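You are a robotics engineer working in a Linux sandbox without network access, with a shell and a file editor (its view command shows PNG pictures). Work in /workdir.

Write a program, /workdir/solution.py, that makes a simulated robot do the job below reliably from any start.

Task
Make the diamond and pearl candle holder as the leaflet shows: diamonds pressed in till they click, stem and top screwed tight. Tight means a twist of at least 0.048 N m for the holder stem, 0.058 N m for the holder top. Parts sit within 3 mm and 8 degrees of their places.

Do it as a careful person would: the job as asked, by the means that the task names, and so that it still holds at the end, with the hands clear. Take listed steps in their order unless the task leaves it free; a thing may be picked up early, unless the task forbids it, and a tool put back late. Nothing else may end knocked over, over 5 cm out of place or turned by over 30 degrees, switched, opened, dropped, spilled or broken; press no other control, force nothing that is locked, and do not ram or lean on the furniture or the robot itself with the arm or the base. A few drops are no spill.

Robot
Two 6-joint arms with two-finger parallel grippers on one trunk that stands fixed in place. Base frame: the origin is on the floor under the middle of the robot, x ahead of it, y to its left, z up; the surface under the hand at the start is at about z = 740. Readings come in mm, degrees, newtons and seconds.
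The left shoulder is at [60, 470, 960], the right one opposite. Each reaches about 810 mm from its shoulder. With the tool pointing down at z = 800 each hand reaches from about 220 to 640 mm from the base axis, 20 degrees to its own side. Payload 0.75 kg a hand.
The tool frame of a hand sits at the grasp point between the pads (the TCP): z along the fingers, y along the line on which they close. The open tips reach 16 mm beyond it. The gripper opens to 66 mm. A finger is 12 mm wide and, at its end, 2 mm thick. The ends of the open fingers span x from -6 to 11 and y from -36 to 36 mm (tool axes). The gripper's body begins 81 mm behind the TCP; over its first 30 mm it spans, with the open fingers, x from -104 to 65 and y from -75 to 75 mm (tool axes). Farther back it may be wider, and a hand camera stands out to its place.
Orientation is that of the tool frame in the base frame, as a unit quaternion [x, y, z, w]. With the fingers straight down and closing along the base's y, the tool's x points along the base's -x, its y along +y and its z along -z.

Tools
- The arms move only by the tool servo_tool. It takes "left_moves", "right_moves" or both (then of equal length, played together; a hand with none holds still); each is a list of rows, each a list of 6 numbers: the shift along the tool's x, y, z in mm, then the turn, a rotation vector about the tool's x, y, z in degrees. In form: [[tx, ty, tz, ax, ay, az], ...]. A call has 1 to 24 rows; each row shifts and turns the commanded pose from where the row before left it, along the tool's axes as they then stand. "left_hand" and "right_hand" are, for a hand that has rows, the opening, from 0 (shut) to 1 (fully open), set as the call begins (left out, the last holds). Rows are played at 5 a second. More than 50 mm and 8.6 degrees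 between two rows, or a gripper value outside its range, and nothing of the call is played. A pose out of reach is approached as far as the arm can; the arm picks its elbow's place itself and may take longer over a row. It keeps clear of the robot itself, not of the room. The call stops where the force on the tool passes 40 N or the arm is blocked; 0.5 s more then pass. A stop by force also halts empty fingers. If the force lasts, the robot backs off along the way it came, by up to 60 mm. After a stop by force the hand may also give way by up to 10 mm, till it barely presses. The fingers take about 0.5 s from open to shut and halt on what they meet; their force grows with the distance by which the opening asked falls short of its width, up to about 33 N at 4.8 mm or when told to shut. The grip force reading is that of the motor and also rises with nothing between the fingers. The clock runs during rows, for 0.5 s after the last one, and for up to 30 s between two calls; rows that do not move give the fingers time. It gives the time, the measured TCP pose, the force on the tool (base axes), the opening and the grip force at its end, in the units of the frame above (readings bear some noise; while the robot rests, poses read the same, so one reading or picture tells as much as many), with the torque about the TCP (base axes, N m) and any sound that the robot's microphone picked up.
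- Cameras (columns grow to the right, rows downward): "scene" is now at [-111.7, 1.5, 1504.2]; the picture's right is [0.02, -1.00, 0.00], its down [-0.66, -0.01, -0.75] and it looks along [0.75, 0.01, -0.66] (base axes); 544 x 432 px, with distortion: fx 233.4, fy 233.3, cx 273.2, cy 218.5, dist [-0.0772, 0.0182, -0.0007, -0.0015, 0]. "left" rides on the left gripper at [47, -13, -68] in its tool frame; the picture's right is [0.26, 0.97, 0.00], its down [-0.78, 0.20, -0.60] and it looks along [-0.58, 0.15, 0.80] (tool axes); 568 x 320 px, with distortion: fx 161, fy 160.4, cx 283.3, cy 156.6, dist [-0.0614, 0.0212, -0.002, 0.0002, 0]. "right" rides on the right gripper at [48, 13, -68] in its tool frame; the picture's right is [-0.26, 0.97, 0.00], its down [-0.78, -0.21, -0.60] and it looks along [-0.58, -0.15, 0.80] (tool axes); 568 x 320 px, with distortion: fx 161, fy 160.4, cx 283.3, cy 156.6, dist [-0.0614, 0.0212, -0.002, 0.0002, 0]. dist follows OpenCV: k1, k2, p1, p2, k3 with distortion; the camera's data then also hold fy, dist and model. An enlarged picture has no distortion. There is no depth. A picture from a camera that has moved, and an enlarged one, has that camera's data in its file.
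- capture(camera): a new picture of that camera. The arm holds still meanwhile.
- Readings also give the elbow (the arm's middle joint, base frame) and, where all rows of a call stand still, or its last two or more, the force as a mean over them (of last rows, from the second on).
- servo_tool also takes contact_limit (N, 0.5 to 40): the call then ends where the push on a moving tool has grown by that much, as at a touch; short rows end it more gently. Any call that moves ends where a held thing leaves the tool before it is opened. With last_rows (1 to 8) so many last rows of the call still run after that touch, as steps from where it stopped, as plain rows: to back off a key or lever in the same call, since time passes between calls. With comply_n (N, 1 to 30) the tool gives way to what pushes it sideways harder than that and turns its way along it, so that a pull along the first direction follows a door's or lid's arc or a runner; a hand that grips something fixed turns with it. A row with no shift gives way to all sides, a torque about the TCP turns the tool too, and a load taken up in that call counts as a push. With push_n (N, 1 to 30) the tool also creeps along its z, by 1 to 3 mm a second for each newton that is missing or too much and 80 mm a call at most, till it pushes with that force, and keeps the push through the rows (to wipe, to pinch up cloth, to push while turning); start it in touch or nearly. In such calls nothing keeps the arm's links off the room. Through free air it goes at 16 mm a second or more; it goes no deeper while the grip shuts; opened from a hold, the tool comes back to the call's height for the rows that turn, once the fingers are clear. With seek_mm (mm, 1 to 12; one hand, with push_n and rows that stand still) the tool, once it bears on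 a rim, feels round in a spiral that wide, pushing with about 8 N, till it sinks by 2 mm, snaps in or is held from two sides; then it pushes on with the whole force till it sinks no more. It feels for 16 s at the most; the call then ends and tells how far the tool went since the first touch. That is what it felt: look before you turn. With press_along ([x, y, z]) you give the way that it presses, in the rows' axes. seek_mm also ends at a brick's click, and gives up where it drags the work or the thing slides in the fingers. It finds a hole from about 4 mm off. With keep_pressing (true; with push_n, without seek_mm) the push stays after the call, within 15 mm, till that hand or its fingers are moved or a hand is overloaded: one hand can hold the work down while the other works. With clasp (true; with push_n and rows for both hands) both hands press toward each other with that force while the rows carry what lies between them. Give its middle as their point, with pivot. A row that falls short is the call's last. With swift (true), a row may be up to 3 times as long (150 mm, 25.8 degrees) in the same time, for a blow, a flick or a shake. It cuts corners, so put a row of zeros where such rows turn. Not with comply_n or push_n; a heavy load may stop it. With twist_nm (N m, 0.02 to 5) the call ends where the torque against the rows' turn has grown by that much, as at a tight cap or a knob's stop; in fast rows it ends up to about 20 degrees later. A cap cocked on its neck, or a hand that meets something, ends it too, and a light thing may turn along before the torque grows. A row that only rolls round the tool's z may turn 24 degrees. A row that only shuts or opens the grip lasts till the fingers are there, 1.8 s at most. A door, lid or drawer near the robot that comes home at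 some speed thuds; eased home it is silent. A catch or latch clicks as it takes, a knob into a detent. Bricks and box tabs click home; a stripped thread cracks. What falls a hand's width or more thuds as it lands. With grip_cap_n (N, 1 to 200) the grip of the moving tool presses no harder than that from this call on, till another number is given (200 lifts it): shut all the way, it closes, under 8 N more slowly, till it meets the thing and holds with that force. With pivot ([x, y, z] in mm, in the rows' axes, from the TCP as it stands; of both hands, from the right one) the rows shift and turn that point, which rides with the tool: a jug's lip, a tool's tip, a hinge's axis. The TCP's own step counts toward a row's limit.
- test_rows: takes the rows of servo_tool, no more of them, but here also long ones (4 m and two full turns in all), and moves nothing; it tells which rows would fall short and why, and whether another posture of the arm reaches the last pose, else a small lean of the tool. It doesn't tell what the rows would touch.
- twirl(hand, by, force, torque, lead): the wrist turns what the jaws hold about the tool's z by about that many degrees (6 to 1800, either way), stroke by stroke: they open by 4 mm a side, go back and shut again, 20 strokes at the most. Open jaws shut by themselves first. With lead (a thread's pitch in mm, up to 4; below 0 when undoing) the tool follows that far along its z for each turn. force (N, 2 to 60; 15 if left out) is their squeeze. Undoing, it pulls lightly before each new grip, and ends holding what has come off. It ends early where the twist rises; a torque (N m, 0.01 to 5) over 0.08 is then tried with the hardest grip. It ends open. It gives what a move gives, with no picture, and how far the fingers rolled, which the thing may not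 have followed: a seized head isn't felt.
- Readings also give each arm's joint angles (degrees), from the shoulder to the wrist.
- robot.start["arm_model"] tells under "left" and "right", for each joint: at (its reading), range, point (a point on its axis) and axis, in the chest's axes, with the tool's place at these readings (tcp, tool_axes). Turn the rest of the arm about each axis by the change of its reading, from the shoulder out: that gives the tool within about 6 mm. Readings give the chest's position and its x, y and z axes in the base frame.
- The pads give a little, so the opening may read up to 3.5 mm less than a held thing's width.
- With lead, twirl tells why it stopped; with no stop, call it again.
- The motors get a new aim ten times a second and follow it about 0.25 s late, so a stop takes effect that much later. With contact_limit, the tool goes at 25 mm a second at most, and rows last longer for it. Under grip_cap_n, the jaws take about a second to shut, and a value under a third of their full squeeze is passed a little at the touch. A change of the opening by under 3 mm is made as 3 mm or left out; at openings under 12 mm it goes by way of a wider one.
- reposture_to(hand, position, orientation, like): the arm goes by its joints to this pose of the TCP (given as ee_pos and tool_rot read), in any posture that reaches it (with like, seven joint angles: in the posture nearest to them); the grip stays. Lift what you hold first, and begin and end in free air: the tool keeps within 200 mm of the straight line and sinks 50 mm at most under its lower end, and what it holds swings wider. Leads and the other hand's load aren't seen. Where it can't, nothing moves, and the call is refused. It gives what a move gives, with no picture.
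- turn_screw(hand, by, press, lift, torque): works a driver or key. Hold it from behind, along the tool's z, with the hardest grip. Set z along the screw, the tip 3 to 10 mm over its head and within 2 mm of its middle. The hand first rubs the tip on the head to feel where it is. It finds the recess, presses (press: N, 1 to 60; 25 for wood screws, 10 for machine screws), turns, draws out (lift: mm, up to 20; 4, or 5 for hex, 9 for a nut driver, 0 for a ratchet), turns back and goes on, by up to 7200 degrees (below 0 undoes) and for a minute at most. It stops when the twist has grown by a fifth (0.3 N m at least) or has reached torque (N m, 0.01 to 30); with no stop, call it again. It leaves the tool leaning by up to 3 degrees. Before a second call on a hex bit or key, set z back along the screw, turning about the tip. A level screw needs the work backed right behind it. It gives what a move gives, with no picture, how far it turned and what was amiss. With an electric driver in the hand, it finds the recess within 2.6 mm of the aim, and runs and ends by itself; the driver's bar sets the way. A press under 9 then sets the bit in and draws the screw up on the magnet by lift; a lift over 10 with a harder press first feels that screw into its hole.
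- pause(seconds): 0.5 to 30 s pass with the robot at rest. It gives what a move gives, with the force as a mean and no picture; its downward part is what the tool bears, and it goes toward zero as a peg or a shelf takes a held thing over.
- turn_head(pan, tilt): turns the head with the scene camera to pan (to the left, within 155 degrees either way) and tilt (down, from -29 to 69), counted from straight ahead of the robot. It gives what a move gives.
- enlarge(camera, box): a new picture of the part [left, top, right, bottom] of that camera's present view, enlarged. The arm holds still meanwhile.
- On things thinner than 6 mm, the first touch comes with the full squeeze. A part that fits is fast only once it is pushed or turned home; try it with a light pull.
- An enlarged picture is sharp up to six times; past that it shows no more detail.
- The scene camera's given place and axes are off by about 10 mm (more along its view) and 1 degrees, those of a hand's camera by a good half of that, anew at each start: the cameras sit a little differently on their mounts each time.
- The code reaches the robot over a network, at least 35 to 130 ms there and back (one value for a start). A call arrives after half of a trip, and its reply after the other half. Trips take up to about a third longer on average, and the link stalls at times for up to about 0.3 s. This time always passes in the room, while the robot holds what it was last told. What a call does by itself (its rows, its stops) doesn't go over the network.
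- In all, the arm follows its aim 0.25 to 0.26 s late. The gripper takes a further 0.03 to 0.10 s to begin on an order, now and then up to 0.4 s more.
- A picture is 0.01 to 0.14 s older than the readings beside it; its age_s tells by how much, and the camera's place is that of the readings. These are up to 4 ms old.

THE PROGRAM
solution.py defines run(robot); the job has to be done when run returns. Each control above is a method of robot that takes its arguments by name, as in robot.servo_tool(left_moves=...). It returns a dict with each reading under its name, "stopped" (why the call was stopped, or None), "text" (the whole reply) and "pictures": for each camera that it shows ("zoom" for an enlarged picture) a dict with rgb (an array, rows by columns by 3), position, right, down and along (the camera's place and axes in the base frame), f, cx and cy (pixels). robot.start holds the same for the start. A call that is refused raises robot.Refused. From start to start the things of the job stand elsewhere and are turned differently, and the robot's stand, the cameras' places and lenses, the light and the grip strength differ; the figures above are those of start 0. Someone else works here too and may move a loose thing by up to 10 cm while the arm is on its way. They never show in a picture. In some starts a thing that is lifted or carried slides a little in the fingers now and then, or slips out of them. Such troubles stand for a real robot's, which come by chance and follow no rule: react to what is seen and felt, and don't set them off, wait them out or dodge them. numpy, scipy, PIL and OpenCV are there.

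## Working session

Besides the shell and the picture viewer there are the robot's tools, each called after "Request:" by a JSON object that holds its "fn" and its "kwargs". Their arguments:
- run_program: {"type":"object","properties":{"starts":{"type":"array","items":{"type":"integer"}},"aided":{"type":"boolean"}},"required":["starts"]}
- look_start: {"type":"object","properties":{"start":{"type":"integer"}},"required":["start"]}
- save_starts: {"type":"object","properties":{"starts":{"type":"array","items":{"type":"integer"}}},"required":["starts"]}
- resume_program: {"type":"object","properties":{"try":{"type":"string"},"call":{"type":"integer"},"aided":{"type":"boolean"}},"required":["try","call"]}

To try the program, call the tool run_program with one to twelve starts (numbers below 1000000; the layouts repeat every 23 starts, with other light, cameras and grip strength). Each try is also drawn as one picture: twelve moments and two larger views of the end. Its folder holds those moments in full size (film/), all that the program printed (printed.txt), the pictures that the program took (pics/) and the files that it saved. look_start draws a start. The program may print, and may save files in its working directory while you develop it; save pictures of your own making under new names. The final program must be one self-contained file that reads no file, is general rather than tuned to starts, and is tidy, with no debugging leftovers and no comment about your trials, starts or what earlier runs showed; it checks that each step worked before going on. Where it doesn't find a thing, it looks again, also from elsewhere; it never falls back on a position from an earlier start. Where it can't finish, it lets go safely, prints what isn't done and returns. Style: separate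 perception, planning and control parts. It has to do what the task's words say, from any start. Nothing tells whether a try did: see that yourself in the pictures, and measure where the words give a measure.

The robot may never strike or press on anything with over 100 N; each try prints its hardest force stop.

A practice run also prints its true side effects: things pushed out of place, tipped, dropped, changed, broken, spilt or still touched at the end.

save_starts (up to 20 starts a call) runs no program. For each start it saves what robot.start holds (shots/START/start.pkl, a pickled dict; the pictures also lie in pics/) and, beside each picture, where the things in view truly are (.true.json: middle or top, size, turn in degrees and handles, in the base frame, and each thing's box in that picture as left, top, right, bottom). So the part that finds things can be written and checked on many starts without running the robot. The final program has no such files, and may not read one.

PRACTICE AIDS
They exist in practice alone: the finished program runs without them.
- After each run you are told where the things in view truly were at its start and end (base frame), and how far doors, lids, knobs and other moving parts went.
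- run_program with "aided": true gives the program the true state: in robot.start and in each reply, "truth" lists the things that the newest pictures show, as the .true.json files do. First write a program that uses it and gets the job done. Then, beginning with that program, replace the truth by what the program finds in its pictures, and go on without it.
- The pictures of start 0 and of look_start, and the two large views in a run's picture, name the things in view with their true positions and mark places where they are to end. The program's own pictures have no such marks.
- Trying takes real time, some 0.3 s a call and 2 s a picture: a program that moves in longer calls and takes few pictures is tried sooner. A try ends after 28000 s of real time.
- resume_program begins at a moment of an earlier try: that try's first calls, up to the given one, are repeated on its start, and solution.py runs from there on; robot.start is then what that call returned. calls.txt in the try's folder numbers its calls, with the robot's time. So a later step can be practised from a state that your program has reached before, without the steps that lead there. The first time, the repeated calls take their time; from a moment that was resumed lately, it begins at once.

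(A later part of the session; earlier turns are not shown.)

Request:
{"fn": "run_program", "kwargs": {"starts": [69,70,71,74,78,79,80,81]}}

```text
start 69: the program ran to its end; ended at 1460 s after 801 calls; force stops 0; side effects: none; picture: runs/052_start69/film.png
truly, at the start (base frame, mm): holder foot middle [524.0, -93.0, 749.0], turned 24.0 degrees; large white pearl middle [457.0, -255.0, 762.0], turned -80.0 degrees; large pink pearl middle [441.0, -326.0, 762.0], turned 176.0 degrees; large white pearl middle [522.0, -368.0, 762.0], turned -18.0 degrees; pearl band middle [602.0, -350.0, 759.0], turned -80.0 degrees; votive candle middle [540.0, -424.0, 767.0], turned 127.0 degrees; large diamond middle [505.0, 285.0, 750.0], turned -106.0 degrees; large diamond middle [474.0, 121.0, 761.0], turned -91.0 degrees; large diamond middle [344.0, 57.0, 750.0], turned -37.0 degrees; large diamond middle [485.0, 211.0, 753.0], turned 117.0 degrees; large diamond middle [423.0, 141.0, 750.0], turned -111.0 degrees; large diamond middle [523.0, 68.0, 761.0], turned -91.0 degrees; holder stem middle [584.0, 119.0, 793.0], turned -91.0 degrees; holder top middle [566.0, -268.0, 776.0], turned -34.0 degrees; diamond stand middle [529.0, 120.0, 747.0], turned -91.0 degrees; candle holder leaflet middle [782.0, 61.0, 873.0], turned -85.0 degrees
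truly, at the end (base frame, mm): holder foot middle [309.0, -32.0, 749.0], turned 44.0 degrees; large white pearl middle [308.0, -33.0, 778.0], turned -54.0 degrees; large pink pearl middle [309.0, -32.0, 799.0], turned -138.0 degrees; large white pearl middle [309.0, -32.0, 820.0], turned 26.0 degrees; pearl band middle [309.0, -32.0, 857.0], turned -6.0 degrees; votive candle middle [308.0, -34.0, 878.0], turned -161.0 degrees; large diamond middle [279.0, -24.0, 763.0], turned 57.0 degrees; large diamond middle [286.0, -54.0, 763.0], turned 161.0 degrees; large diamond middle [316.0, -62.0, 763.0], turned 71.0 degrees; large diamond middle [331.0, -11.0, 763.0], turned -7.0 degrees; large diamond middle [338.0, -41.0, 763.0], turned 71.0 degrees; large diamond middle [301.0, -2.0, 763.0], turned -44.0 degrees; holder stem middle [309.0, -32.0, 794.0], turned -142.0 degrees; holder top middle [309.0, -32.0, 854.0], turned 52.0 degrees; pearl stand middle [536.0, -303.0, 750.0], turned -80.0 degrees
The candle holder is made.

start 70: the program ran to its end; ended at 1457 s after 765 calls; force stops 0; side effects: none; picture: runs/052_start70/film.png
truly, at the start (base frame, mm): holder foot middle [555.0, -149.0, 749.0], turned 65.0 degrees; large white pearl middle [465.0, -290.0, 762.0], turned -90.0 degrees; large pink pearl middle [465.0, -350.0, 762.0], turned -90.0 degrees; large white pearl middle [557.0, -350.0, 762.0], turned 107.0 degrees; pearl band middle [582.0, -436.0, 759.0], turned 28.0 degrees; votive candle middle [462.0, -491.0, 767.0], turned 34.0 degrees; large diamond middle [508.0, 174.0, 750.0], turned 160.0 degrees; large diamond middle [409.0, -15.0, 750.0], turned 147.0 degrees; large diamond middle [465.0, 18.0, 761.0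], turned -90.0 degrees; large diamond middle [556.0, 243.0, 750.0], turned 74.0 degrees; large diamond middle [515.0, 70.0, 761.0], turned -90.0 degrees; large diamond middle [531.0, -36.0, 749.0], turned -131.0 degrees; holder stem middle [575.0, 70.0, 793.0], turned -90.0 degrees; holder top middle [541.0, -286.0, 776.0], turned 99.0 degrees; diamond stand middle [520.0, 70.0, 747.0], turned -90.0 degrees; pearl stand middle [535.0, -350.0, 750.0], turned -90.0 degrees
truly, at the end (base frame, mm): holder foot middle [328.0, -3.0, 749.0], turned 97.0 degrees; large white pearl middle [328.0, -3.0, 778.0], turned -49.0 degrees; large pink pearl middle [328.0, -4.0, 799.0], turned -23.0 degrees; pearl band middle [328.0, -3.0, 857.0], turned 73.0 degrees; votive candle middle [328.0, -3.0, 878.0], turned 72.0 degrees; large diamond middle [357.0, -15.0, 763.0], turned 70.0 degrees; large diamond middle [353.0, 15.0, 763.0], turned -102.0 degrees; large diamond middle [332.0, -34.0, 763.0], turned -129.0 degrees; large diamond middle [300.0, 9.0, 763.0], turned 28.0 degrees; large diamond middle [303.0, -22.0, 763.0], turned -128.0 degrees; large diamond middle [324.0, 28.0, 763.0], turned 130.0 degrees; holder stem middle [328.0, -3.0, 794.0], turned -147.0 degrees; holder top middle [328.0, -3.0, 854.0], turned 72.0 degrees; pearl stand middle [535.0, -350.0, 750.0], turned -90.0 degrees
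The candle holder is made.

start 71: the program ran to its end; ended at 1335 s after 748 calls; force stops 0; side effects: none; picture: runs/052_start71/film.png
truly, at the start (base frame, mm): holder foot middle [556.0, -10.0, 749.0], turned 133.0 degrees; large white pearl middle [495.0, -126.0, 751.0], turned 15.0 degrees; large pink pearl middle [600.0, -304.0, 762.0], turned 150.0 degrees; large white pearl middle [443.0, -329.0, 762.0], turned -2.0 degrees; pearl band middle [531.0, -312.0, 759.0], turned 88.0 degrees; votive candle middle [510.0, -379.0, 767.0], turned -112.0 degrees; large diamond middle [518.0, 331.0, 750.0], turned 153.0 degrees; large diamond middle [465.0, 170.0, 761.0], turned -90.0 degrees; large diamond middle [465.0, 118.0, 761.0], turned -90.0 degrees; large diamond middle [533.0, 278.0, 750.0], turned -50.0 degrees; large diamond middle [382.0, 137.0, 750.0], turned 90.0 degrees; large diamond middle [515.0, 118.0, 761.0], turned -90.0 degrees; holder stem middle [575.0, 170.0, 793.0], turned -90.0 degrees; holder top middle [593.0, -195.0, 776.0], turned -90.0 degrees; diamond stand middle [520.0, 170.0, 747.0], turned -90.0 degrees
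truly, at the end (base frame, mm): holder foot middle [342.0, -4.0, 749.0], turned 143.0 degrees; large white pearl middle [342.0, -4.0, 820.0], turned -8.0 degrees; large pink pearl middle [342.0, -4.0, 799.0], turned -161.0 degrees; large white pearl middle [342.0, -4.0, 778.0], turned 31.0 degrees; pearl band middle [343.0, -5.0, 857.0], turned 83.0 degrees; votive candle middle [342.0, -4.0, 878.0], turned -80.0 degrees; large diamond middle [346.0, 26.0, 763.0], turned -173.0 degrees; large diamond middle [371.0, 8.0, 763.0], turned -128.0 degrees; large diamond middle [367.0, -23.0, 763.0], turned -115.0 degrees; large diamond middle [317.0, 14.0, 763.0], turned 57.0 degrees; large diamond middle [338.0, -35.0, 763.0], turned 170.0 degrees; large diamond middle [313.0, -16.0, 763.0], turned -63.0 degrees; holder stem middle [342.0, -4.0, 794.0], turned -135.0 degrees; holder top middle [342.0, -4.0, 854.0], turned -29.0 degrees; pearl stand middle [535.0, -249.0, 750.0], turned -90.0 degrees
The candle holder is made.

start 74: the program ran to its end; ended at 1440 s after 789 calls; force stops 0; side effects: none; picture: runs/052_start74/film.png
truly, at the start (base frame, mm): holder foot middle [527.0, 36.0, 749.0], turned -88.0 degrees; large white pearl middle [514.0, -55.0, 751.0], turned 177.0 degrees; large pink pearl middle [395.0, -278.0, 750.0], turned 127.0 degrees; large white pearl middle [452.0, -327.0, 750.0], turned 86.0 degrees; pearl band middle [537.0, -269.0, 759.0], turned -150.0 degrees; votive candle middle [590.0, -192.0, 779.0], turned 135.0 degrees; large diamond middle [497.0, 351.0, 750.0], turned -9.0 degrees; large diamond middle [465.0, 220.0, 761.0], turned -90.0 degrees; large diamond middle [333.0, 171.0, 750.0],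 turned 5.0 degrees; large diamond middle [574.0, 340.0, 750.0], turned 53.0 degrees; large diamond middle [515.0, 220.0, 761.0], turned -90.0 degrees; large diamond middle [515.0, 168.0, 761.0], turned -90.0 degrees; holder stem middle [575.0, 220.0, 793.0], turned -90.0 degrees; holder top middle [569.0, -104.0, 776.0], turned -46.0 degrees; diamond stand middle [520.0, 220.0, 747.0], turned -90.0 degrees; pearl stand middle [535.0, -200.0, 750.0], turned -90.0 degrees
truly, at the end (base frame, mm): holder foot middle [344.0, 1.0, 749.0], turned -101.0 degrees; large white pearl middle [344.0, 2.0, 820.0], turned 74.0 degrees; large pink pearl middle [344.0, 1.0, 799.0], turned 52.0 degrees; large white pearl middle [344.0, 2.0, 778.0], turned 56.0 degrees; pearl band middle [344.0, 1.0, 857.0], turned 179.0 degrees; votive candle middle [345.0, 1.0, 878.0], turned -174.0 degrees; large diamond middle [373.0, 11.0, 763.0], turned 56.0 degrees; large diamond middle [338.0, -29.0, 763.0], turned -135.0 degrees; large diamond middle [367.0, -19.0, 763.0], turned 61.0 degrees; large diamond middle [321.0, 22.0, 763.0], turned 34.0 degrees; large diamond middle [315.0, -9.0, 763.0], turned -82.0 degrees; large diamond middle [350.0, 32.0, 763.0], turned -121.0 degrees; holder stem middle [344.0, 1.0, 794.0], turned -130.0 degrees; holder top middle [344.0, 1.0, 854.0], turned 19.0 degrees; diamond stand middle [520.0, 221.0, 747.0], turned -90.0 degrees; pearl stand middle [535.0, -200.0, 750.0], turned -90.0 degrees
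The candle holder is made.

start 78: the program ran to its end; ended at 1547 s after 836 calls; force stops 0; side effects: none; picture: runs/052_start78/film.png
truly, at the start (base frame, mm): holder foot middle [498.0, 15.0, 749.0], turned -37.0 degrees; large white pearl middle [515.0, -171.0, 762.0], turned -21.0 degrees; large pink pearl middle [556.0, -317.0, 750.0], turned 121.0 degrees; large white pearl middle [636.0, -324.0, 750.0], turned 148.0 degrees; pearl band middle [486.0, -239.0, 759.0], turned -36.0 degrees; votive candle middle [579.0, -250.0, 779.0], turned 14.0 degrees; large diamond middle [592.0, 359.0, 750.0], turned 15.0 degrees; large diamond middle [442.0, 144.0, 749.0], turned -92.0 degrees; large diamond middle [515.0, 168.0, 761.0], turned -90.0 degrees; large diamond middle [505.0, 367.0, 750.0], turned -178.0 degrees; large diamond middle [565.0, 220.0, 761.0], turned -90.0 degrees; large diamond middle [643.0, -41.0, 750.0], turned -110.0 degrees; holder stem middle [625.0, 220.0, 793.0], turned -90.0 degrees; holder top middle [634.0, 31.0, 764.0], turned 93.0 degrees; diamond stand middle [570.0, 220.0, 747.0], turned -90.0 degrees
truly, at the end (base frame, mm): holder foot middle [352.0, 2.0, 749.0], turned -39.0 degrees; large white pearl middle [352.0, 2.0, 778.0], turned 119.0 degrees; large pink pearl middle [352.0, 1.0, 799.0], turned 8.0 degrees; large white pearl middle [352.0, 2.0, 820.0], turned -146.0 degrees; pearl band middle [352.0, 1.0, 857.0], turned -46.0 degrees; votive candle middle [352.0, 2.0, 878.0], turned 58.0 degrees; large diamond middle [357.0, 32.0, 763.0], turned -168.0 degrees; large diamond middle [376.0, -18.0, 763.0], turned -110.0 degrees; large diamond middle [381.0, 12.0, 763.0], turned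 -166.0 degrees; large diamond middle [347.0, -29.0, 763.0], turned -179.0 degrees; large diamond middle [323.0, -9.0, 763.0], turned -118.0 degrees; large diamond middle [328.0, 21.0, 763.0], turned -66.0 degrees; holder stem middle [352.0, 2.0, 794.0], turned -153.0 degrees; holder top middle [352.0, 2.0, 854.0], turned -126.0 degrees; diamond stand middle [570.0, 221.0, 747.0], turned -90.0 degrees
Trying again: no holder top is to be had
Trying again: the fingers missed the holder top
Trying again: reaching for the pearl band: something is in the way
The candle holder is made.

start 79: the program ran to its end; ended at 1470 s after 820 calls; force stops 0; side effects: none; picture: runs/052_start79/film.png
truly, at the start (base frame, mm): holder foot middle [462.0, 63.0, 749.0], turned 98.0 degrees; large white pearl middle [500.0, -108.0, 762.0], turned 15.0 degrees; large pink pearl middle [482.0, -305.0, 750.0], turned -65.0 degrees; large white pearl middle [534.0, -307.0, 750.0], turned -13.0 degrees; pearl band middle [427.0, -160.0, 758.0], turned -29.0 degrees; votive candle middle [594.0, -232.0, 779.0], turned 118.0 degrees; large diamond middle [514.0, 414.0, 750.0], turned 104.0 degrees; large diamond middle [412.0, 186.0, 750.0], turned -42.0 degrees; large diamond middle [657.0, 241.0, 750.0], turned -65.0 degrees; large diamond middle [612.0, 380.0, 750.0], turned -24.0 degrees; large diamond middle [425.0, 353.0, 749.0], turned 123.0 degrees; large diamond middle [565.0, 143.0, 750.0], turned -9.0 degrees; holder stem middle [575.0, 270.0, 793.0], turned -90.0 degrees; holder top middle [573.0, -36.0, 764.0], turned -15.0 degrees; diamond stand middle [520.0, 270.0, 747.0], turned -90.0 degrees; pearl stand middle [531.0, -154.0, 750.0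], turned -93.0 degrees
truly, at the end (base frame, mm): holder foot middle [339.0, -4.0, 749.0], turned 84.0 degrees; large white pearl middle [339.0, -4.0, 778.0], turned 45.0 degrees; large pink pearl middle [339.0, -4.0, 799.0], turned -23.0 degrees; large white pearl middle [339.0, -4.0, 820.0], turned 22.0 degrees; pearl band middle [340.0, -4.0, 857.0], turned 3.0 degrees; votive candle middle [340.0, -4.0, 878.0], turned 172.0 degrees; large diamond middle [336.0, -35.0, 763.0], turned 158.0 degrees; large diamond middle [364.0, -22.0, 763.0], turned 78.0 degrees; large diamond middle [311.0, -16.0, 763.0], turned 107.0 degrees; large diamond middle [314.0, 14.0, 763.0], turned -154.0 degrees; large diamond middle [367.0, 8.0, 763.0], turned 100.0 degrees; large diamond middle [343.0, 27.0, 763.0], turned 168.0 degrees; holder stem middle [339.0, -4.0, 794.0], turned 11.0 degrees; holder top middle [339.0, -4.0, 854.0], turned 10.0 degrees; diamond stand middle [521.0, 268.0, 747.0], turned -89.0 degrees
The candle holder is made.

start 80: the program ran to its end; ended at 2486 s after 1285 calls; force stops 0; side effects: none; picture: runs/052_start80/film.png
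truly, at the start (base frame, mm): holder foot middle [463.0, 159.0, 749.0], turned 106.0 degrees; large white pearl middle [451.0, -18.0, 762.0], turned -54.0 degrees; large pink pearl middle [469.0, -225.0, 750.0], turned 172.0 degrees; large white pearl middle [525.0, -195.0, 762.0], turned 36.0 degrees; pearl band middle [436.0, -143.0, 759.0], turned -28.0 degrees; votive candle middle [605.0, -226.0, 767.0], turned 61.0 degrees; large diamond middle [326.0, 367.0, 750.0], turned 24.0 degrees; large diamond middle [412.0, 329.0, 753.0], turned 180.0 degrees; large diamond middle [465.0, 268.0, 761.0], turned -90.0 degrees; large diamond middle [504.0, 436.0, 750.0], turned 53.0 degrees; large diamond middle [515.0, 320.0, 761.0], turned -90.0 degrees; large diamond middle [515.0, 268.0, 761.0], turned -90.0 degrees; holder stem middle [575.0, 320.0, 793.0], turned -90.0 degrees; holder top middle [552.0, 25.0, 763.0], turned -148.0 degrees; diamond stand middle [520.0, 320.0, 747.0], turned -90.0 degrees; pearl stand middle [535.0, -100.0, 750.0], turned -90.0 degrees
truly, at the end (base frame, mm): holder foot middle [342.0, 12.0, 749.0], turned 92.0 degrees; large white pearl middle [456.0, -9.0, 762.0], turned -54.0 degrees; large pink pearl middle [465.0, -226.0, 750.0], turned 171.0 degrees; large white pearl middle [528.0, -186.0, 762.0], turned 37.0 degrees; pearl band middle [403.0, -134.0, 747.0], turned -33.0 degrees; votive candle middle [605.0, -226.0, 767.0], turned 61.0 degrees; large diamond middle [343.0, -19.0, 763.0], turned 57.0 degrees; large diamond middle [368.0, 29.0, 763.0], turned 2.0 degrees; large diamond middle [369.0, -2.0, 763.0], turned -126.0 degrees; large diamond middle [316.0, -4.0, 763.0], turned -142.0 degrees; large diamond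 middle [314.0, 27.0, 763.0], turned -127.0 degrees; large diamond middle [340.0, 43.0, 763.0], turned -146.0 degrees; holder stem middle [682.0, 295.0, 747.0], turned 177.0 degrees; holder top middle [551.0, 32.0, 763.0], turned -142.0 degrees; diamond stand middle [520.0, 320.0, 747.0], turned -90.0 degrees
Trying again: the holder stem is no longer where it was
Trying again: the fingers missed the holder stem
Trying again: no holder stem is to be had
Trying again: the holder stem is no longer where it was
Trying again: no holder stem is to be had
Trying again: the holder stem is not in its place
Trying again: the holder stem is no longer where it was
Trying again: the holder stem is no longer where it was
Trying again: the fingers missed the holder stem
Trying again: the right hand cannot get a close view
Trying again: the right hand cannot get a close view
Trying again: no holder stem is to be had
Trying again: the holder stem is no longer where it was
Trying again: no holder stem is to be had
Not done: holder stem, white pearl, pink pearl, white pearl, holder top, pearl band, candle

start 81: the program ran to its end; ended at 1531 s after 834 calls; force stops 0; side effects: none; picture: runs/052_start81/film.png
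truly, at the start (base frame, mm): holder foot middle [534.0, 18.0, 749.0], turned -158.0 degrees; large white pearl middle [632.0, -184.0, 762.0], turned -9.0 degrees; large pink pearl middle [612.0, -328.0, 750.0], turned -150.0 degrees; large white pearl middle [531.0, -251.0, 762.0], turned -112.0 degrees; pearl band middle [551.0, -358.0, 747.0], turned -95.0 degrees; votive candle middle [451.0, -340.0, 758.0], turned 6.0 degrees; large diamond middle [519.0, 352.0, 750.0], turned 168.0 degrees; large diamond middle [499.0, 118.0, 750.0], turned -153.0 degrees; large diamond middle [341.0, 136.0, 750.0], turned 103.0 degrees; large diamond middle [604.0, 340.0, 749.0], turned -13.0 degrees; large diamond middle [515.0, 220.0, 761.0], turned -90.0 degrees; large diamond middle [551.0, 119.0, 750.0], turned 61.0 degrees; holder stem middle [575.0, 220.0, 793.0], turned -90.0 degrees; holder top middle [577.0, -105.0, 776.0], turned -21.0 degrees; diamond stand middle [520.0, 220.0, 747.0], turned -90.0 degrees; pearl stand middle [534.0, -186.0, 750.0], turned -88.0 degrees
truly, at the end (base frame, mm): holder foot middle [347.0, 4.0, 749.0], turned -167.0 degrees; large pink pearl middle [347.0, 4.0, 799.0], turned -96.0 degrees; large white pearl middle [347.0, 4.0, 778.0], turned -133.0 degrees; pearl band middle [348.0, 4.0, 857.0], turned -12.0 degrees; votive candle middle [347.0, 4.0, 878.0], turned 77.0 degrees; large diamond middle [317.0, -2.0, 763.0], turned 83.0 degrees; large diamond middle [377.0, 11.0, 763.0], turned 72.0 degrees; large diamond middle [368.0, -19.0, 763.0], turned 77.0 degrees; large diamond middle [326.0, 27.0, 763.0], turned -170.0 degrees; large diamond middle [338.0, -25.0, 763.0], turned -99.0 degrees; large diamond middle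 [356.0, 34.0, 763.0], turned 83.0 degrees; holder stem middle [347.0, 4.0, 794.0], turned -173.0 degrees; holder top middle [347.0, 4.0, 854.0], turned 37.0 degrees; diamond stand middle [520.0, 220.0, 747.0], turned -90.0 degrees; pearl stand middle [534.0, -186.0, 750.0], turned -88.0 degrees
The candle holder is made.
```

```bash
cd /workdir && cat dev/t56.py && cat dev/t59.py && ls runs/052_start80 && ls runs/052_start80/pics | wc -l && cat runs/052_start80/printed.txt && wc -l src/*
```

```text
import pickle,sys,numpy as np
np.set_printoptions(precision=1,suppress=True,linewidth=200)
run,a,b,side=sys.argv[1],int(sys.argv[2]),int(sys.argv[3]),sys.argv[4]
f=open(f'runs/{run}/log.pks','rb'); n=-1
while n<b:
    try: name,kw,r=pickle.load(f)
    except EOFError: break
    n+=1
    if n<a: continue
    if isinstance(r,str): print(n,name,r); continue
    if name in('capture','enlarge'):
        print(n,name,[(t['name'][7:],t['centre'],t['tilt']) for t in r.get('truth') or [] if t['name'] in('holder foot','holder stem')]); continue
    print(n,name[:5],r[side+'_ee_pos'],'F',r[side+'_force'],'gap',r[side+'_finger_gap'],r.get('heard',''),r['stopped'] or '')
# contact sheet of the last holder close-ups of some runs
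import sys,glob,cv2,numpy as np
rows=[]
for d in sys.argv[2:]:
    fs=sorted(glob.glob(f'runs/{d}/pics/*_zoom.png'),key=lambda f:int(f.split('/')[-1].split('_')[0]))
    im=cv2.imread(fs[-2]); im=cv2.resize(im,(640,360)); cv2.putText(im,d,(5,20),0,.6,(0,255,255),2); rows.append(im)
while len(rows)%2: rows.append(rows[0]*0)
cv2.imwrite(sys.argv[1],np.vstack([np.hstack(rows[i:i+2]) for i in range(0,len(rows),2)]))
calls.txt
film
film.png
pics
printed.txt
solution.py
1182
Trying again: the holder stem is no longer where it was
Trying again: the fingers missed the holder stem
Trying again: no holder stem is to be had
Trying again: the holder stem is no longer where it was
Trying again: no holder stem is to be had
Trying again: the holder stem is not in its place
Trying again: the holder stem is no longer where it was
Trying again: the holder stem is no longer where it was
Trying again: the fingers missed the holder stem
Trying again: the right hand cannot get a close view
Trying again: the right hand cannot get a close view
Trying again: no holder stem is to be had
Trying again: the holder stem is no longer where it was
Trying again: no holder stem is to be had
Not done: holder stem, white pearl, pink pearl, white pearl, holder top, pearl band, candle
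    16 src/00_head.py
   224 src/10_geometry.py
    56 src/15_hand.py
   406 src/20_vision.py
   266 src/22_parts.py
   170 src/25_calibration.py
   188 src/30_survey.py
   184 src/35_closeups.py
   141 src/40_routes.py
   359 src/45_grasps.py
   204 src/50_arm.py
   206 src/60_rig.py
   319 src/70_handling.py
   178 src/90_job.py
  2917 total
```

View /workdir/runs/052_start80/film.png

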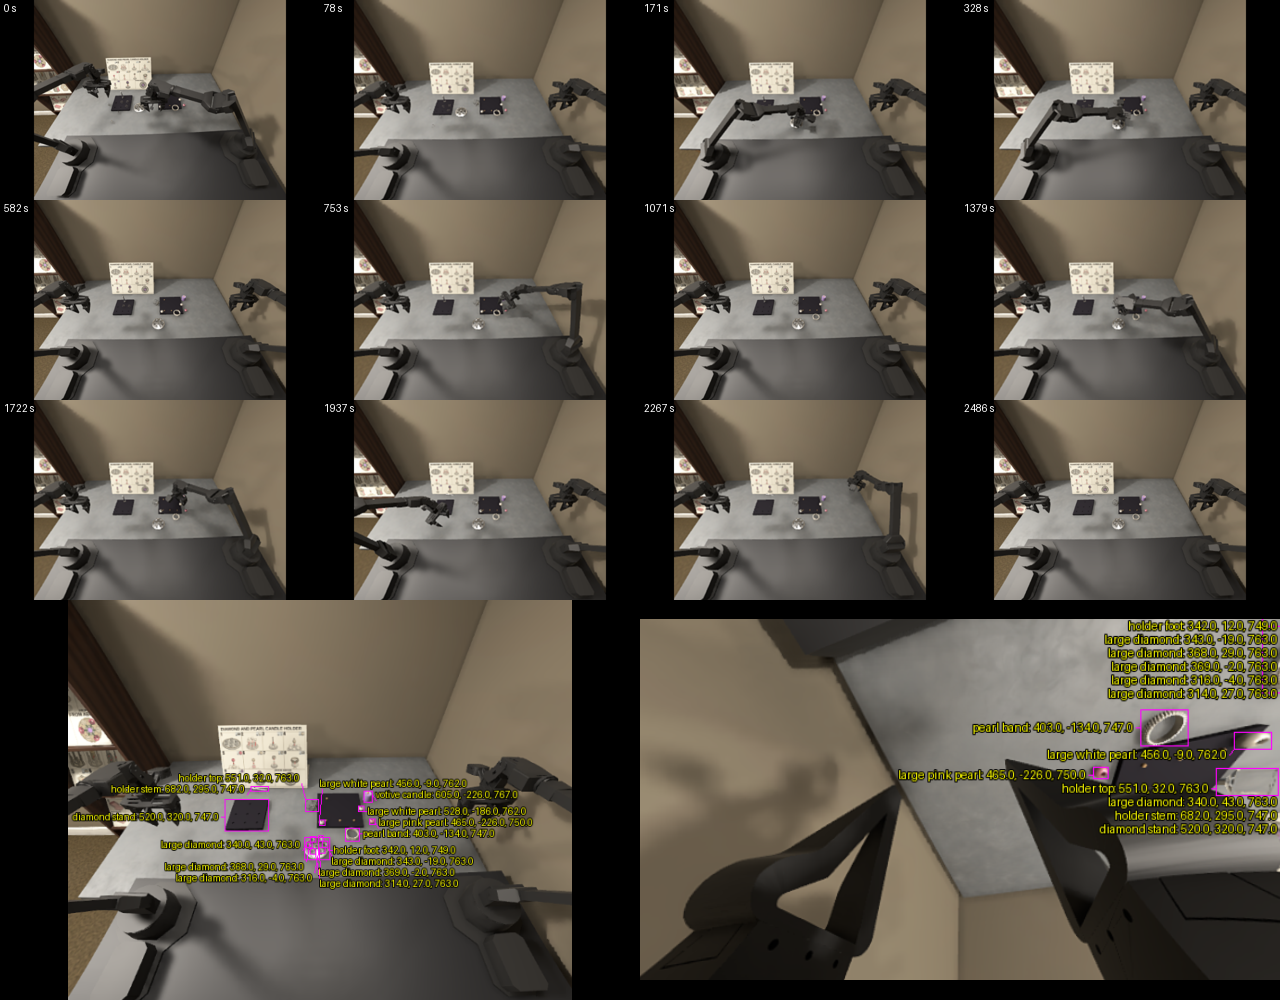

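```bash
cd /workdir && cat src/90_job.py src/70_handling.py
```

```text
# ======================================================================================
# The job
# ======================================================================================

ATTEMPTS = 14  # for each step of the leaflet
FAILURES = (Trouble, ArithmeticError, LookupError, ValueError, cv2.error)  # also of a fit that has nothing to go by


class Job:
    """Works through the leaflet's steps, and starts a step afresh when something goes wrong in it."""

    def __init__(self, robot):
        self.rig, self.failures = Rig(robot), (*FAILURES, robot.Refused)
        self.worker, self.scene, self.link = Worker(self.rig), self.rig.scene, self.rig.link
        self.fast = set()  # the seats whose parts are checked and fast; diamonds are counted by their clicks instead
        self.unheard = 0  # diamonds that were pressed again and again without a click
        self.attempts = self.wants = 0  # in this step: how often it was begun, and a part was sought in vain
        self.missing = False  # a part has gone missing that may have fallen into its seat

    def run(self):
        fewest = len(SEATS)
        while self.to_do() and self.attempts < ATTEMPTS:
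            trace_step(self)
            self.attempts += 1
            try:
                self.mount(self.to_do()[0])
            except self.failures as trouble:
                print("Trying again:", trouble)
                trace_trouble(trouble)
                self.clear_hands(keep=self.attempts % 2 == 1)
            if len(self.to_do()) < fewest:
                fewest, self.attempts, self.wants = len(self.to_do()), 0, 0
        self.clear_hands()
        undone = ["a diamond's click"] * self.unheard + [kind.name for kind in self.to_do()]
        print("Not done: " + ", ".join(undone) if undone else "The candle holder is made.")

    def to_do(self):
        """The kinds of the parts that are not yet fast, in the leaflet's order."""
        diamonds = min(self.link.clicks + self.unheard, len(self.scene.taken_seats(DIAMOND)))
        return [seat.kind for seat in SEATS[diamonds:] if seat not in self.fast]

    def unsure(self, kind):
        """The taken seats of some kind whose parts are not known to be fast, the latest first."""
        seats = [seat for seat in reversed(self.scene.taken_seats(kind)) if seat not in self.fast]
        return [] if kind is DIAMOND and self.link.clicks + self.unheard >= len(seats) else seats

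    def clear_hands(self, keep=False):
        """Gets both hands out of the way, and empty unless they may keep a part that is needed next."""
        needed = [kind for kind in self.to_do()[:1] if keep and not self.unsure(kind)]
        for arm in self.rig.arms:
            self.link.known.clear()
            try:
                if arm.held:
                    self.link.call("pause", seconds=1.5)
                if arm.held and not arm.holds():
                    arm.held, self.missing = None, math.dist(arm.pose[:2, 3], self.scene.foot.position[:2]) < 60
                elif arm.held and arm.held.kind not in needed:
                    self.worker.set_down(arm)
                self.rig.park(arm)
            except self.failures as trouble:
                print("While clearing the hands:", trouble)
                trace_trouble(trouble)

    def mount(self, kind):
        """One step of the leaflet."""
        self.find_holder()
        missing, self.missing = self.missing, False
        if missing and kind is not DIAMOND and not self.unsure(kind):
            self.scene.occupy(self.scene.free_seats(kind)[0])
        if not self.unsure(kind):
            self.put_in(kind)
        for seat in self.unsure(kind):
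            if self.unsure(kind):
                self.fasten(self.rig.use(self.arm_for(seat)), seat)
        if self.unsure(kind):
            if self.attempts < ATTEMPTS / 2:
                raise Trouble("a diamond has not clicked")
            self.unheard += 1

    def find_holder(self):
        """Looks over the table, and brings the holder to where it can be worked on."""
        if not self.scene.stands:
            self.rig.calibrate()
        self.rig.survey()
        if not workable(self.scene.foot.position, self.rig.arms[0].kinematics.shoulder):
            self.clear_hands()
            self.worker.tow()
        elif self.scene.displaced:
            self.worker.inspect_holder(min(self.rig.arms, key=Arm.holds), 20)

    def fasten(self, arm, seat):
        """Checks a part that has been put in, and presses or screws it home."""
        self.check_place(arm, seat)
        if seat.kind is DIAMOND:
            self.worker.press_home(arm, seat)
            return
        if seat.kind in THREADS:
            self.worker.screw(arm, seat)
            self.scene.mounted[seat] = 0.0
            if self.worker.height_on_holder(arm, seat, 2.0) is None:
                self.scene.occupy(seat)
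                raise Trouble(f"the {seat.kind.name} is not fully screwed down")
        self.fast.add(seat)

    def check_place(self, arm, seat):
        """Makes sure that a part is on its seat."""
        mounted, loose_fit = self.scene.mounted, seat.kind in THREADS or seat.kind is DIAMOND
        height = self.worker.height_on_holder(arm, seat, 2.8 + seat.proud * loose_fit)
        if height is None:
            del mounted[seat]
            raise Trouble(f"the {seat.kind.name} is not in its place")
        if seat.kind in THREADS and abs(height - mounted[seat]) > 2.0:
            mounted[seat] = float(np.clip(height, 0, seat.proud))

    def arm_for(self, seat):
        """Of the arms that reach a seat well, the one that is nearer to it now."""
        place = self.scene.place(seat)
        return min(self.rig.arms, key=lambda arm: np.linalg.norm(arm.pose[:3, 3] - place)
                   + 30 * max(np.linalg.norm((place - arm.kinematics.shoulder)[:2]) - 570, 0))

    def take(self, part, planners=(plan_grasp, plan_any_grasp)):
        """Picks up a part with the arm that does so best, and returns that arm; None if neither can."""
        for plan in planners:
            for arm in self.rig.arms_for(part.position):
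                _, grasp = plan(arm, part, self.scene)
                trace("grasp", plan.__name__, arm.side, round(_, 1), grasp and np.r_[angle_between(grasp.tool[:3, 2], -Z), angle_between(grasp.held.axis, -Z), grasp.held.position, grasp.gap].round())
                if grasp is not None:
                    self.worker.pick(arm, part, grasp)
                    return arm
        return None

    def fetch(self, kind):
        """Picks up a loose part of some kind, wherever one can be had, and returns the arm that holds it."""
        scene, rig = self.scene, self.rig
        surveyed = sorted((part for part in scene.loose if part.kind is kind), key=lambda part: part.position[0])
        sources = [surveyed, rig.search.candidates(kind, 3, LEAST_SHARE / 4)]
        if self.attempts > 1:
            sources.insert(0 if kind.ball else 2, rig.search_holder(kind))
        for source in sources + [rig.sweep(kind)] * (self.wants % 4 == 2):
            awkward = []
            for part in source:
                if not self.worker.inspect(part):
                    scene.loose = [other for other in scene.loose if other is not part]
                    scene.dismissed.append(part)
                elif part.kind is kind:
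                    if arm := self.take(part, (plan_grasp,)):
                        return arm
                    awkward.append(part)
            for part in awkward:
                if arm := self.take(part):
                    return arm
        scene.dismissed, scene.misses, self.wants = [], [], self.wants + 1
        self.missing = self.wants % 4 == 2
        raise Trouble(f"no {kind.name} is to be had")

    def way_in(self, arm):
        """The seat and tool pose for the part in a hand; None if it has to be taken differently first."""
        seats = self.scene.free_seats(arm.held.kind)[:None if arm.held.kind is DIAMOND else 1]
        return plan_mount(arm, arm.held, seats, self.scene)[1] if mountable(arm.held) else None

    def put_in(self, kind):
        """Brings a part to its seat, turning it upright on the table first if need be."""
        arm = next(filter(Arm.holds, self.rig.arms), None) or self.fetch(kind)
        for _ in range(5):
            way = self.way_in(arm)
            self.worker.examine(arm, arm.pose if way is None else way[1])
            if way := self.way_in(arm):
                self.worker.insert(arm, *way)
                return
            part = self.worker.set_down(arm)
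            arm = self.worker.inspect(part) and self.take(part)
            if not arm:
                break
        raise Trouble(f"the {kind.name} could not be turned upright")


def run(robot):
    Job(robot).run()
# ======================================================================================
# Control: taking, putting down and mounting
# ======================================================================================


class Worker:
    """Handles the parts, and checks after each move that it did what it was meant to."""

    def __init__(self, rig):
        self.rig, self.link, self.scene = rig, rig.link, rig.scene
        self.probing = 0.0  # the direction in which to try next when a part bears on a rim

    def inspect(self, part):
        """Measures a roughly placed part from close by; tells whether it is there."""
        sure, support = SURE if part.kind is DIAMOND else 1.2 * SURE, 0.0
        for _ in range(2):
            views = self.rig.look_at(part.outline(20), self.scene.solids([part], 0))
            fit = measure_part(views, part, self.scene)
            trace_fit("inspect " + part.kind.name, fit, part, views)
            if fit.support > max(support, SURE / 2) and (kind := recognise(views, Part(part.kind, fit.T))):
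                support, part.kind, part.T = fit.support, kind, fit.T
            if not SURE / 2 < support < sure + 0.12:
                break
        return support > sure and not self.scene.ruled_out(part)

    def inspect_holder(self, arm, slope, avoid=()):
        """Measures the holder from close by, at that angle from the vertical; returns the direction of view."""
        outline = np.vstack([part.outline() for part in self.scene.holder()])
        direction = self.rig.face(self.rig.use(arm), outline, slope, 80, avoid)
        self.measure_holder(arm, 180 if self.scene.displaced else 15)
        return direction

    def measure_holder(self, arm, turn=3.0):
        """Looks where the holder stands now, stepping aside if need be; it may have turned by so much."""
        scene, start, shifts, fits = self.scene, arm.pose, [], []
        while len(shifts) < 2 and not any(fit.support > 1.05 * SURE for fit in fits):
            if (shift := plan_sighting(arm, start, scene, shifts)) is None:
                break
            shifts.append(shift)
            if shift.any():
                check(arm.move(shifted(start, shift), 14), "looking at the holder")
            view = arm.zoom(np.vstack([part.outline(9) for part in scene.holder()]))
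            screens, parts = [arm.held.moved(view.hand)] if arm.held else [], scene.fittings()
            fits.append(measure_holder(view, scene.foot.T, parts, screens, 15, turn))
            if parts and fits[-1].support < SURE:  # the latest part may not be where it was put
                screens.append(parts.pop().moved(scene.foot.T))
                fits.append(measure_holder(view, scene.foot.T, parts, screens, 15, turn))
            trace_fit("  holder" + (f" aside {shift}" if shift.any() else ""), fits[-1], scene.foot, [view])
            if shift.any():
                check(arm.move(start, 14), "looking at the holder")
        fit = max(fits, key=lambda fit: fit.support)
        if fit.support < 0.85 * SURE:
            raise Trouble("the holder is no longer where it was")
        scene.foot.T, scene.displaced = fit.T, False

    def examine(self, arm, T):
        """Looks how the part lies between the fingers, on the way to the tool pose T."""
        self.rig.go(self.rig.use(arm), plan_showing(arm, T, self.scene))
        held = arm.held
        view = arm.zoom(transform(arm.pose, held.outline(8)))
        fit = measure_held(view, held)
        trace_fit("  held", fit, held, [view], view.hand)
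        if not arm.holds() or fit.support < 0.7 * SURE:
            raise Trouble(f"the {held.kind.name} is not seen between the fingers")
        arm.held = upright_in_hand(Part(held.kind, fit.T))

    def reach(self, arm, T, doing, back=Z, tolerance=3.5):
        """Comes straight onto a pose; goes back if something is in the way."""
        start = arm.pose
        reply = arm.aim(T, FINGERTIPS, 2.0, unit(back), 3)
        miss = arm.miss(T, FINGERTIPS)
        trace("  reach", doing, miss, reply["stopped"])
        if reply["stopped"] or np.linalg.norm(miss) > tolerance:
            arm.move(start)
            raise Trouble(f"{doing}: {reply['stopped'] or 'something is in the way'}")

    def shut(self, arm, squeeze, least, most):
        """Closes the fingers and tells whether they hold something of about the expected width."""
        arm.set_gap(0, 5 if squeeze > 40 else 8, grip_cap_n=squeeze)
        trace("  shut", arm.gap)
        return least - 3.5 < arm.gap < most + 3.5

    def grip(self, arm, grasp, T):
        """Comes onto the tool pose T and shuts the fingers there."""
        kind = grasp.held.kind
        self.scene.misses.append(T)
        self.reach(arm, T, f"reaching for the {kind.name}", grasp.back)
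        if not self.shut(arm, kind.squeeze, grasp.width, max(kind.width, grasp.gap - 6 if kind.ball else 0)):
            arm.set_gap(grasp.gap, 3)
            arm.move(shifted(arm.pose, grasp.back))
            raise Trouble(f"the fingers missed the {kind.name}")
        self.scene.misses.pop()

    def let_go(self, arm, kind, rise):
        arm.set_gap(release_gap(kind, arm.gap), 3)
        arm.held = None
        arm.rise(rise)

    def approach(self, arm, grasp):
        self.rig.go(self.rig.use(arm), posture(arm.kinematics, shifted(grasp.tool, grasp.back), BARELY), grasp.gap)

    def pick(self, arm, part, grasp):
        """Takes a part after a last look at it, and lifts it."""
        self.approach(arm, grasp)
        view = arm.zoom(part.outline(7))
        fit = confirm_part(view, part)
        trace_fit("  confirm", fit, part, [view])
        if fit.support < 0.7 * SURE:
            raise Trouble(f"the {part.kind.name} is no longer where it was")
        shift = fit.T[:3, 3] - part.position
        part.T = shifted(part.T, shift)
        self.grip(arm, grasp, shifted(grasp.tool, shift))
        arm.held = settled(upright_in_hand(part.moved(inverse(arm.pose))))
        self.scene.loose = [other for other in self.scene.loose if other is not part]
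        lift = grasp.back
        if math.dist(part.position[:2], self.scene.foot.position[:2]) < 15:
            lift = Z * (max(other.outline()[:, 2].max() for other in self.scene.holder()) - part.lowest() + HOVER)
        check(arm.move(shifted(arm.pose, lift), 6.0), f"lifting the {part.kind.name}")

    def tow(self):
        """Slides the foot, which is too heavy for the fingers to lift, to where both hands reach it."""
        foot, arms = self.scene.foot, self.rig.arms_for(self.scene.foot.position)
        self.inspect_holder(arms[0], 20)
        for arm in arms:
            places = plan_slide(arm, self.scene)
            _, grasp = plan_tow(arm, places, self.scene)
            trace("tow", arm.side, _)
            if grasp is not None:
                break
        else:
            raise Trouble("there is no way to take hold of the foot")
        planned = foot.T
        self.approach(arm, grasp)
        self.measure_holder(arm)
        self.grip(arm, grasp, foot.T @ inverse(planned) @ grasp.tool)
        start = arm.pose
        reply = arm.follow(arm.solve(sliding_poses(arm, start, foot.position, places)))
        trace("  towed", reply["stopped"], arm.gap, reply[arm.side + "_force"])
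        foot.T = flattened(arm.pose @ inverse(start) @ foot.T)
        arm.ease()
        self.let_go(arm, grasp.held.kind, 35)
        check(reply, "sliding the foot")
        self.measure_holder(arm, 27)

    def set_down(self, arm):
        """Leaves the held part on the table, as near to upright as the hand can put it, and returns it."""
        kind, spots, solids = arm.held.kind, free_spots(arm, self.scene), self.scene.solids()
        T = plan_rest(arm, arm.held, spots, solids)[1]
        T = plan_release(arm, spots, solids) if T is None else T
        if T is None:
            raise Trouble(f"there is no way to put the {kind.name} down")
        self.rig.go(self.rig.use(arm), posture(arm.kinematics, shifted(T, Z * 35), BARELY))
        self.reach(arm, T, f"putting the {kind.name} down", tolerance=14.0)
        part = arm.held.moved(arm.pose)
        self.let_go(arm, kind, 35)
        self.scene.loose.append(part)
        return part

    def insert(self, arm, seat, T):
        """Lowers the held part onto its seat and lets it go there."""
        kind, travel = seat.kind, seat.entry - seat.proud
        self.rig.go(self.rig.use(arm), posture(arm.kinematics, shifted(T, Z * (travel + HOVER)), BARELY))
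        self.measure_holder(arm)
        clicks = self.link.clicks
        goal = self.feel_way(arm, upright_over(T, arm.held, self.scene.place(seat) + Z * seat.proud), travel)
        if kind is DIAMOND:
            self.click(arm, arm.held.position, clicks)
        elif kind in THREADS:
            arm.press(3, arm.held.position, 2)
        else:
            arm.move(goal, 5.0)
        trace_truth("  down", arm, goal)
        arm.ease()
        self.scene.occupy(seat)
        self.let_go(arm, kind, travel + HOVER)

    def feel_way(self, arm, T, travel):
        """Gets the held part past its seat's rim, trying beside T if need be; returns the pose to go on to."""
        kind, enough, most = arm.held.kind, min(0.55 * travel, 3.5), math.inf
        if kind in THREADS:  # it sinks in so little that the rim's height has to be felt first
            rim = self.enter(arm, shifted(T, 6.5 * unit(T[:3, 1] * [1, 1, 0])), travel)
            T, most = shifted(T, -Z * np.clip(rim, -4, 4)), travel + 2.2
            if not self.withdraw(arm):
                return T
        for aside in (0, 1.7, 2.1):
            self.probing += 137.5
            goal = shifted(T, heading(self.probing) * aside)
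            depth = self.enter(arm, goal, travel)
            if enough < depth < most or not self.withdraw(arm):
                return goal
            if depth >= most:
                break
        arm.rise(HOVER)
        raise Trouble(f"the {kind.name} does not go into its place")

    def withdraw(self, arm):
        """Draws the held part back from its seat; tells whether it came, which it doesn't once a thread has it."""
        level = arm.pose[2, 3]
        arm.rise(9)
        caught = arm.held.kind in THREADS and arm.pose[2, 3] - level < 3.5
        trace("  withdrawn", round(arm.pose[2, 3] - level, 1), caught)
        if caught:
            arm.ease()
        return not caught

    def enter(self, arm, T, travel):
        """Takes the held part the first millimetres of its way to T; tells how far it got past the rim."""
        held = arm.held
        end = held.position - held.axis * held.kind.height(0)
        check(arm.aim(shifted(T, Z * (travel + 2.5)), end, 0.8), f"bringing the {held.kind.name} to its place")
        trace_truth("  over", arm, shifted(T, Z * (travel + 2.5)), end)
        reply = arm.move(shifted(T, Z * (travel - (2.2 if held.kind in THREADS else 6.5))), 4.6)
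        trace_truth("  in", arm, shifted(T, Z * travel), end)
        chamfered = held.kind in THREADS or held.kind is DIAMOND and 1.0 < travel - arm.miss(T, end)[2] < 4.5
        if chamfered and not reply["stopped"]:
            reply = arm.press(8, held.position, 3)
            trace_truth("  funnel", arm, shifted(T, Z * travel), end)
        return -math.inf if reply["stopped"] else travel - arm.miss(T, end)[2]

    def click(self, arm, point, clicks):
        """Leans on a diamond with a point of the tool, harder and harder, until more than so many have clicked."""
        start = arm.pose
        for more, rows in ((15, 5), (6, 3), (6, 3), (6, 3)):
            if self.link.clicks > clicks or arm.miss(start, point)[2] < -5:
                break
            reply = arm.press(more, point, rows, 3)
            trace("  press", more, reply[arm.side + "_force"], arm.miss(start, point), self.link.clicks)
            if reply["stopped"]:
                break

    def press_home(self, arm, seat):
        """Presses on a diamond that stands in its socket with the fingers' ends."""
        _, T = plan_press(arm, self.scene.place(seat) + Z * CROWN, self.scene.solids())
        if T is None:
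            raise Trouble("a diamond is out of reach")
        self.rig.go(arm, posture(arm.kinematics, shifted(T, Z * 22), BARELY), STRADDLE)
        self.measure_holder(arm)
        T[:3, 3] = self.scene.place(seat) + Z * CROWN - T[:3, :3] @ FINGERTIPS
        clicks = self.link.clicks
        self.reach(arm, T, "reaching for a diamond")
        self.click(arm, FINGERTIPS, clicks)
        arm.rise(25)

    def height_on_holder(self, arm, seat, most):
        """Looks, if need be from several sides, for a part up to so far above its seat; its height or None."""
        directions = []
        for slope in (50, 35, 55):
            directions.append(self.inspect_holder(arm, slope, directions))
            parts = self.scene.holder()
            expected = parts.pop(1 + list(self.scene.mounted).index(seat))
            view = arm.zoom(expected.outline(8))
            fit = confirm_part(view, expected, parts, (0.6, 0.6, 3.0))
            trace_fit("  sits", fit, expected, [view])
            height = fit.T[2, 3] - self.scene.place(seat)[2]
            if fit.support > 1.1 * SURE and fit.count > 60 and -2.5 < height < most:
                return height
        return None

    def screw(self, arm, seat):
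        """Turns a part that stands on its thread, stroke by stroke, until it has run home, and tightens it."""
        kind, thread, scene, stops = seat.kind, THREADS[seat.kind], self.scene, 0
        clear = Z * (kind.height(180) - thread.running[2] + TIP + 12)

        def running_pose():
            return wound_back(arm, scene.place(seat) + Z * max(scene.mounted[seat], 0), thread.running)

        self.rig.go(arm, posture(arm.kinematics, shifted(running_pose(), clear), BARELY), thread.gap)
        try:
            for _ in range(9):
                proud = scene.mounted[seat]
                if stops > 1 or stops and proud < 0.5 or kind is STEM and proud < -0.3:
                    if self.tighten(arm, seat):
                        return
                    stops, scene.mounted[seat] = 0, max(proud, 0.5)
                else:
                    self.measure_holder(arm)
                    self.grip_thread(arm, kind, running_pose(), kind.width)
                    stopped = self.twist(arm, seat, thread.running, STROKE, 7.5, SEATED) == math.inf
                    stops = stops + 1 if stopped else 0
                arm.set_gap(thread.gap, 3)
                check(arm.rise(running_pose()[2, 3] + 14 - arm.pose[2, 3]), f"leaving the {kind.name}")
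                self.rig.swing(arm, posture(arm.kinematics, shifted(running_pose(), Z * 14), BARELY))
            raise Trouble(f"the {kind.name} does not get tight")
        finally:
            arm.set_gap(thread.gap, 3)
            arm.rise(max(shifted(running_pose(), clear)[2, 3] - arm.pose[2, 3], 10))

    def tighten(self, arm, seat):
        """Turns on a part that has run home until the wrist feels a firm twist; tells whether it is tight."""
        kind, thread, scene = seat.kind, THREADS[seat.kind], self.scene
        if kind is STEM:
            check(arm.move(shifted(between_diamonds(arm, scene, seat), Z * 24)), "reaching for the stem's collar")
        self.measure_holder(arm)
        T = between_diamonds(arm, scene, seat) if kind is STEM else wound_back(arm, scene.place(seat), thread.running)
        self.grip_thread(arm, kind, T, thread.width)
        if self.twist(arm, seat, thread.tightening, 90, 2.5, thread.snug) < TIGHT:
            return False
        felt = 0.0
        for _ in range(5):
            felt = max(felt, self.twist(arm, seat, thread.tightening, 7, 2.5, 2 * FIRM))
            if felt >= FIRM:
                break
        return felt >= TIGHT

    def grip_thread(self, arm, kind, T, width):
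        self.reach(arm, T, f"reaching for the {kind.name}", tolerance=4.0)
        if not self.shut(arm, THREADS[kind].squeeze, width, width):
            raise Trouble(f"the fingers missed the {kind.name}")

    def twist(self, arm, seat, grip, angle, step, limit):
        """One stroke with a gripped part. Returns the twist felt at its end, infinite if the limit has ended it."""
        arm.press(THREADS[seat.kind].push, grip, 2, 1)
        reply, stroke = arm.turn_about(grip, angle, step, twist_nm=limit)
        self.scene.mounted[seat] -= PITCH * stroke / 360
        trace_turn(f"  stroke {stroke:.0f} {self.scene.mounted[seat]:.2f}", arm, reply)
        arm.ease()
        self.scene.foot.T[:2, 3] = transform(arm.pose, grip)[:2]
        return math.inf if "torque" in (reply["stopped"] or "") else reply[arm.side + "_wrist_torque"][2]
```

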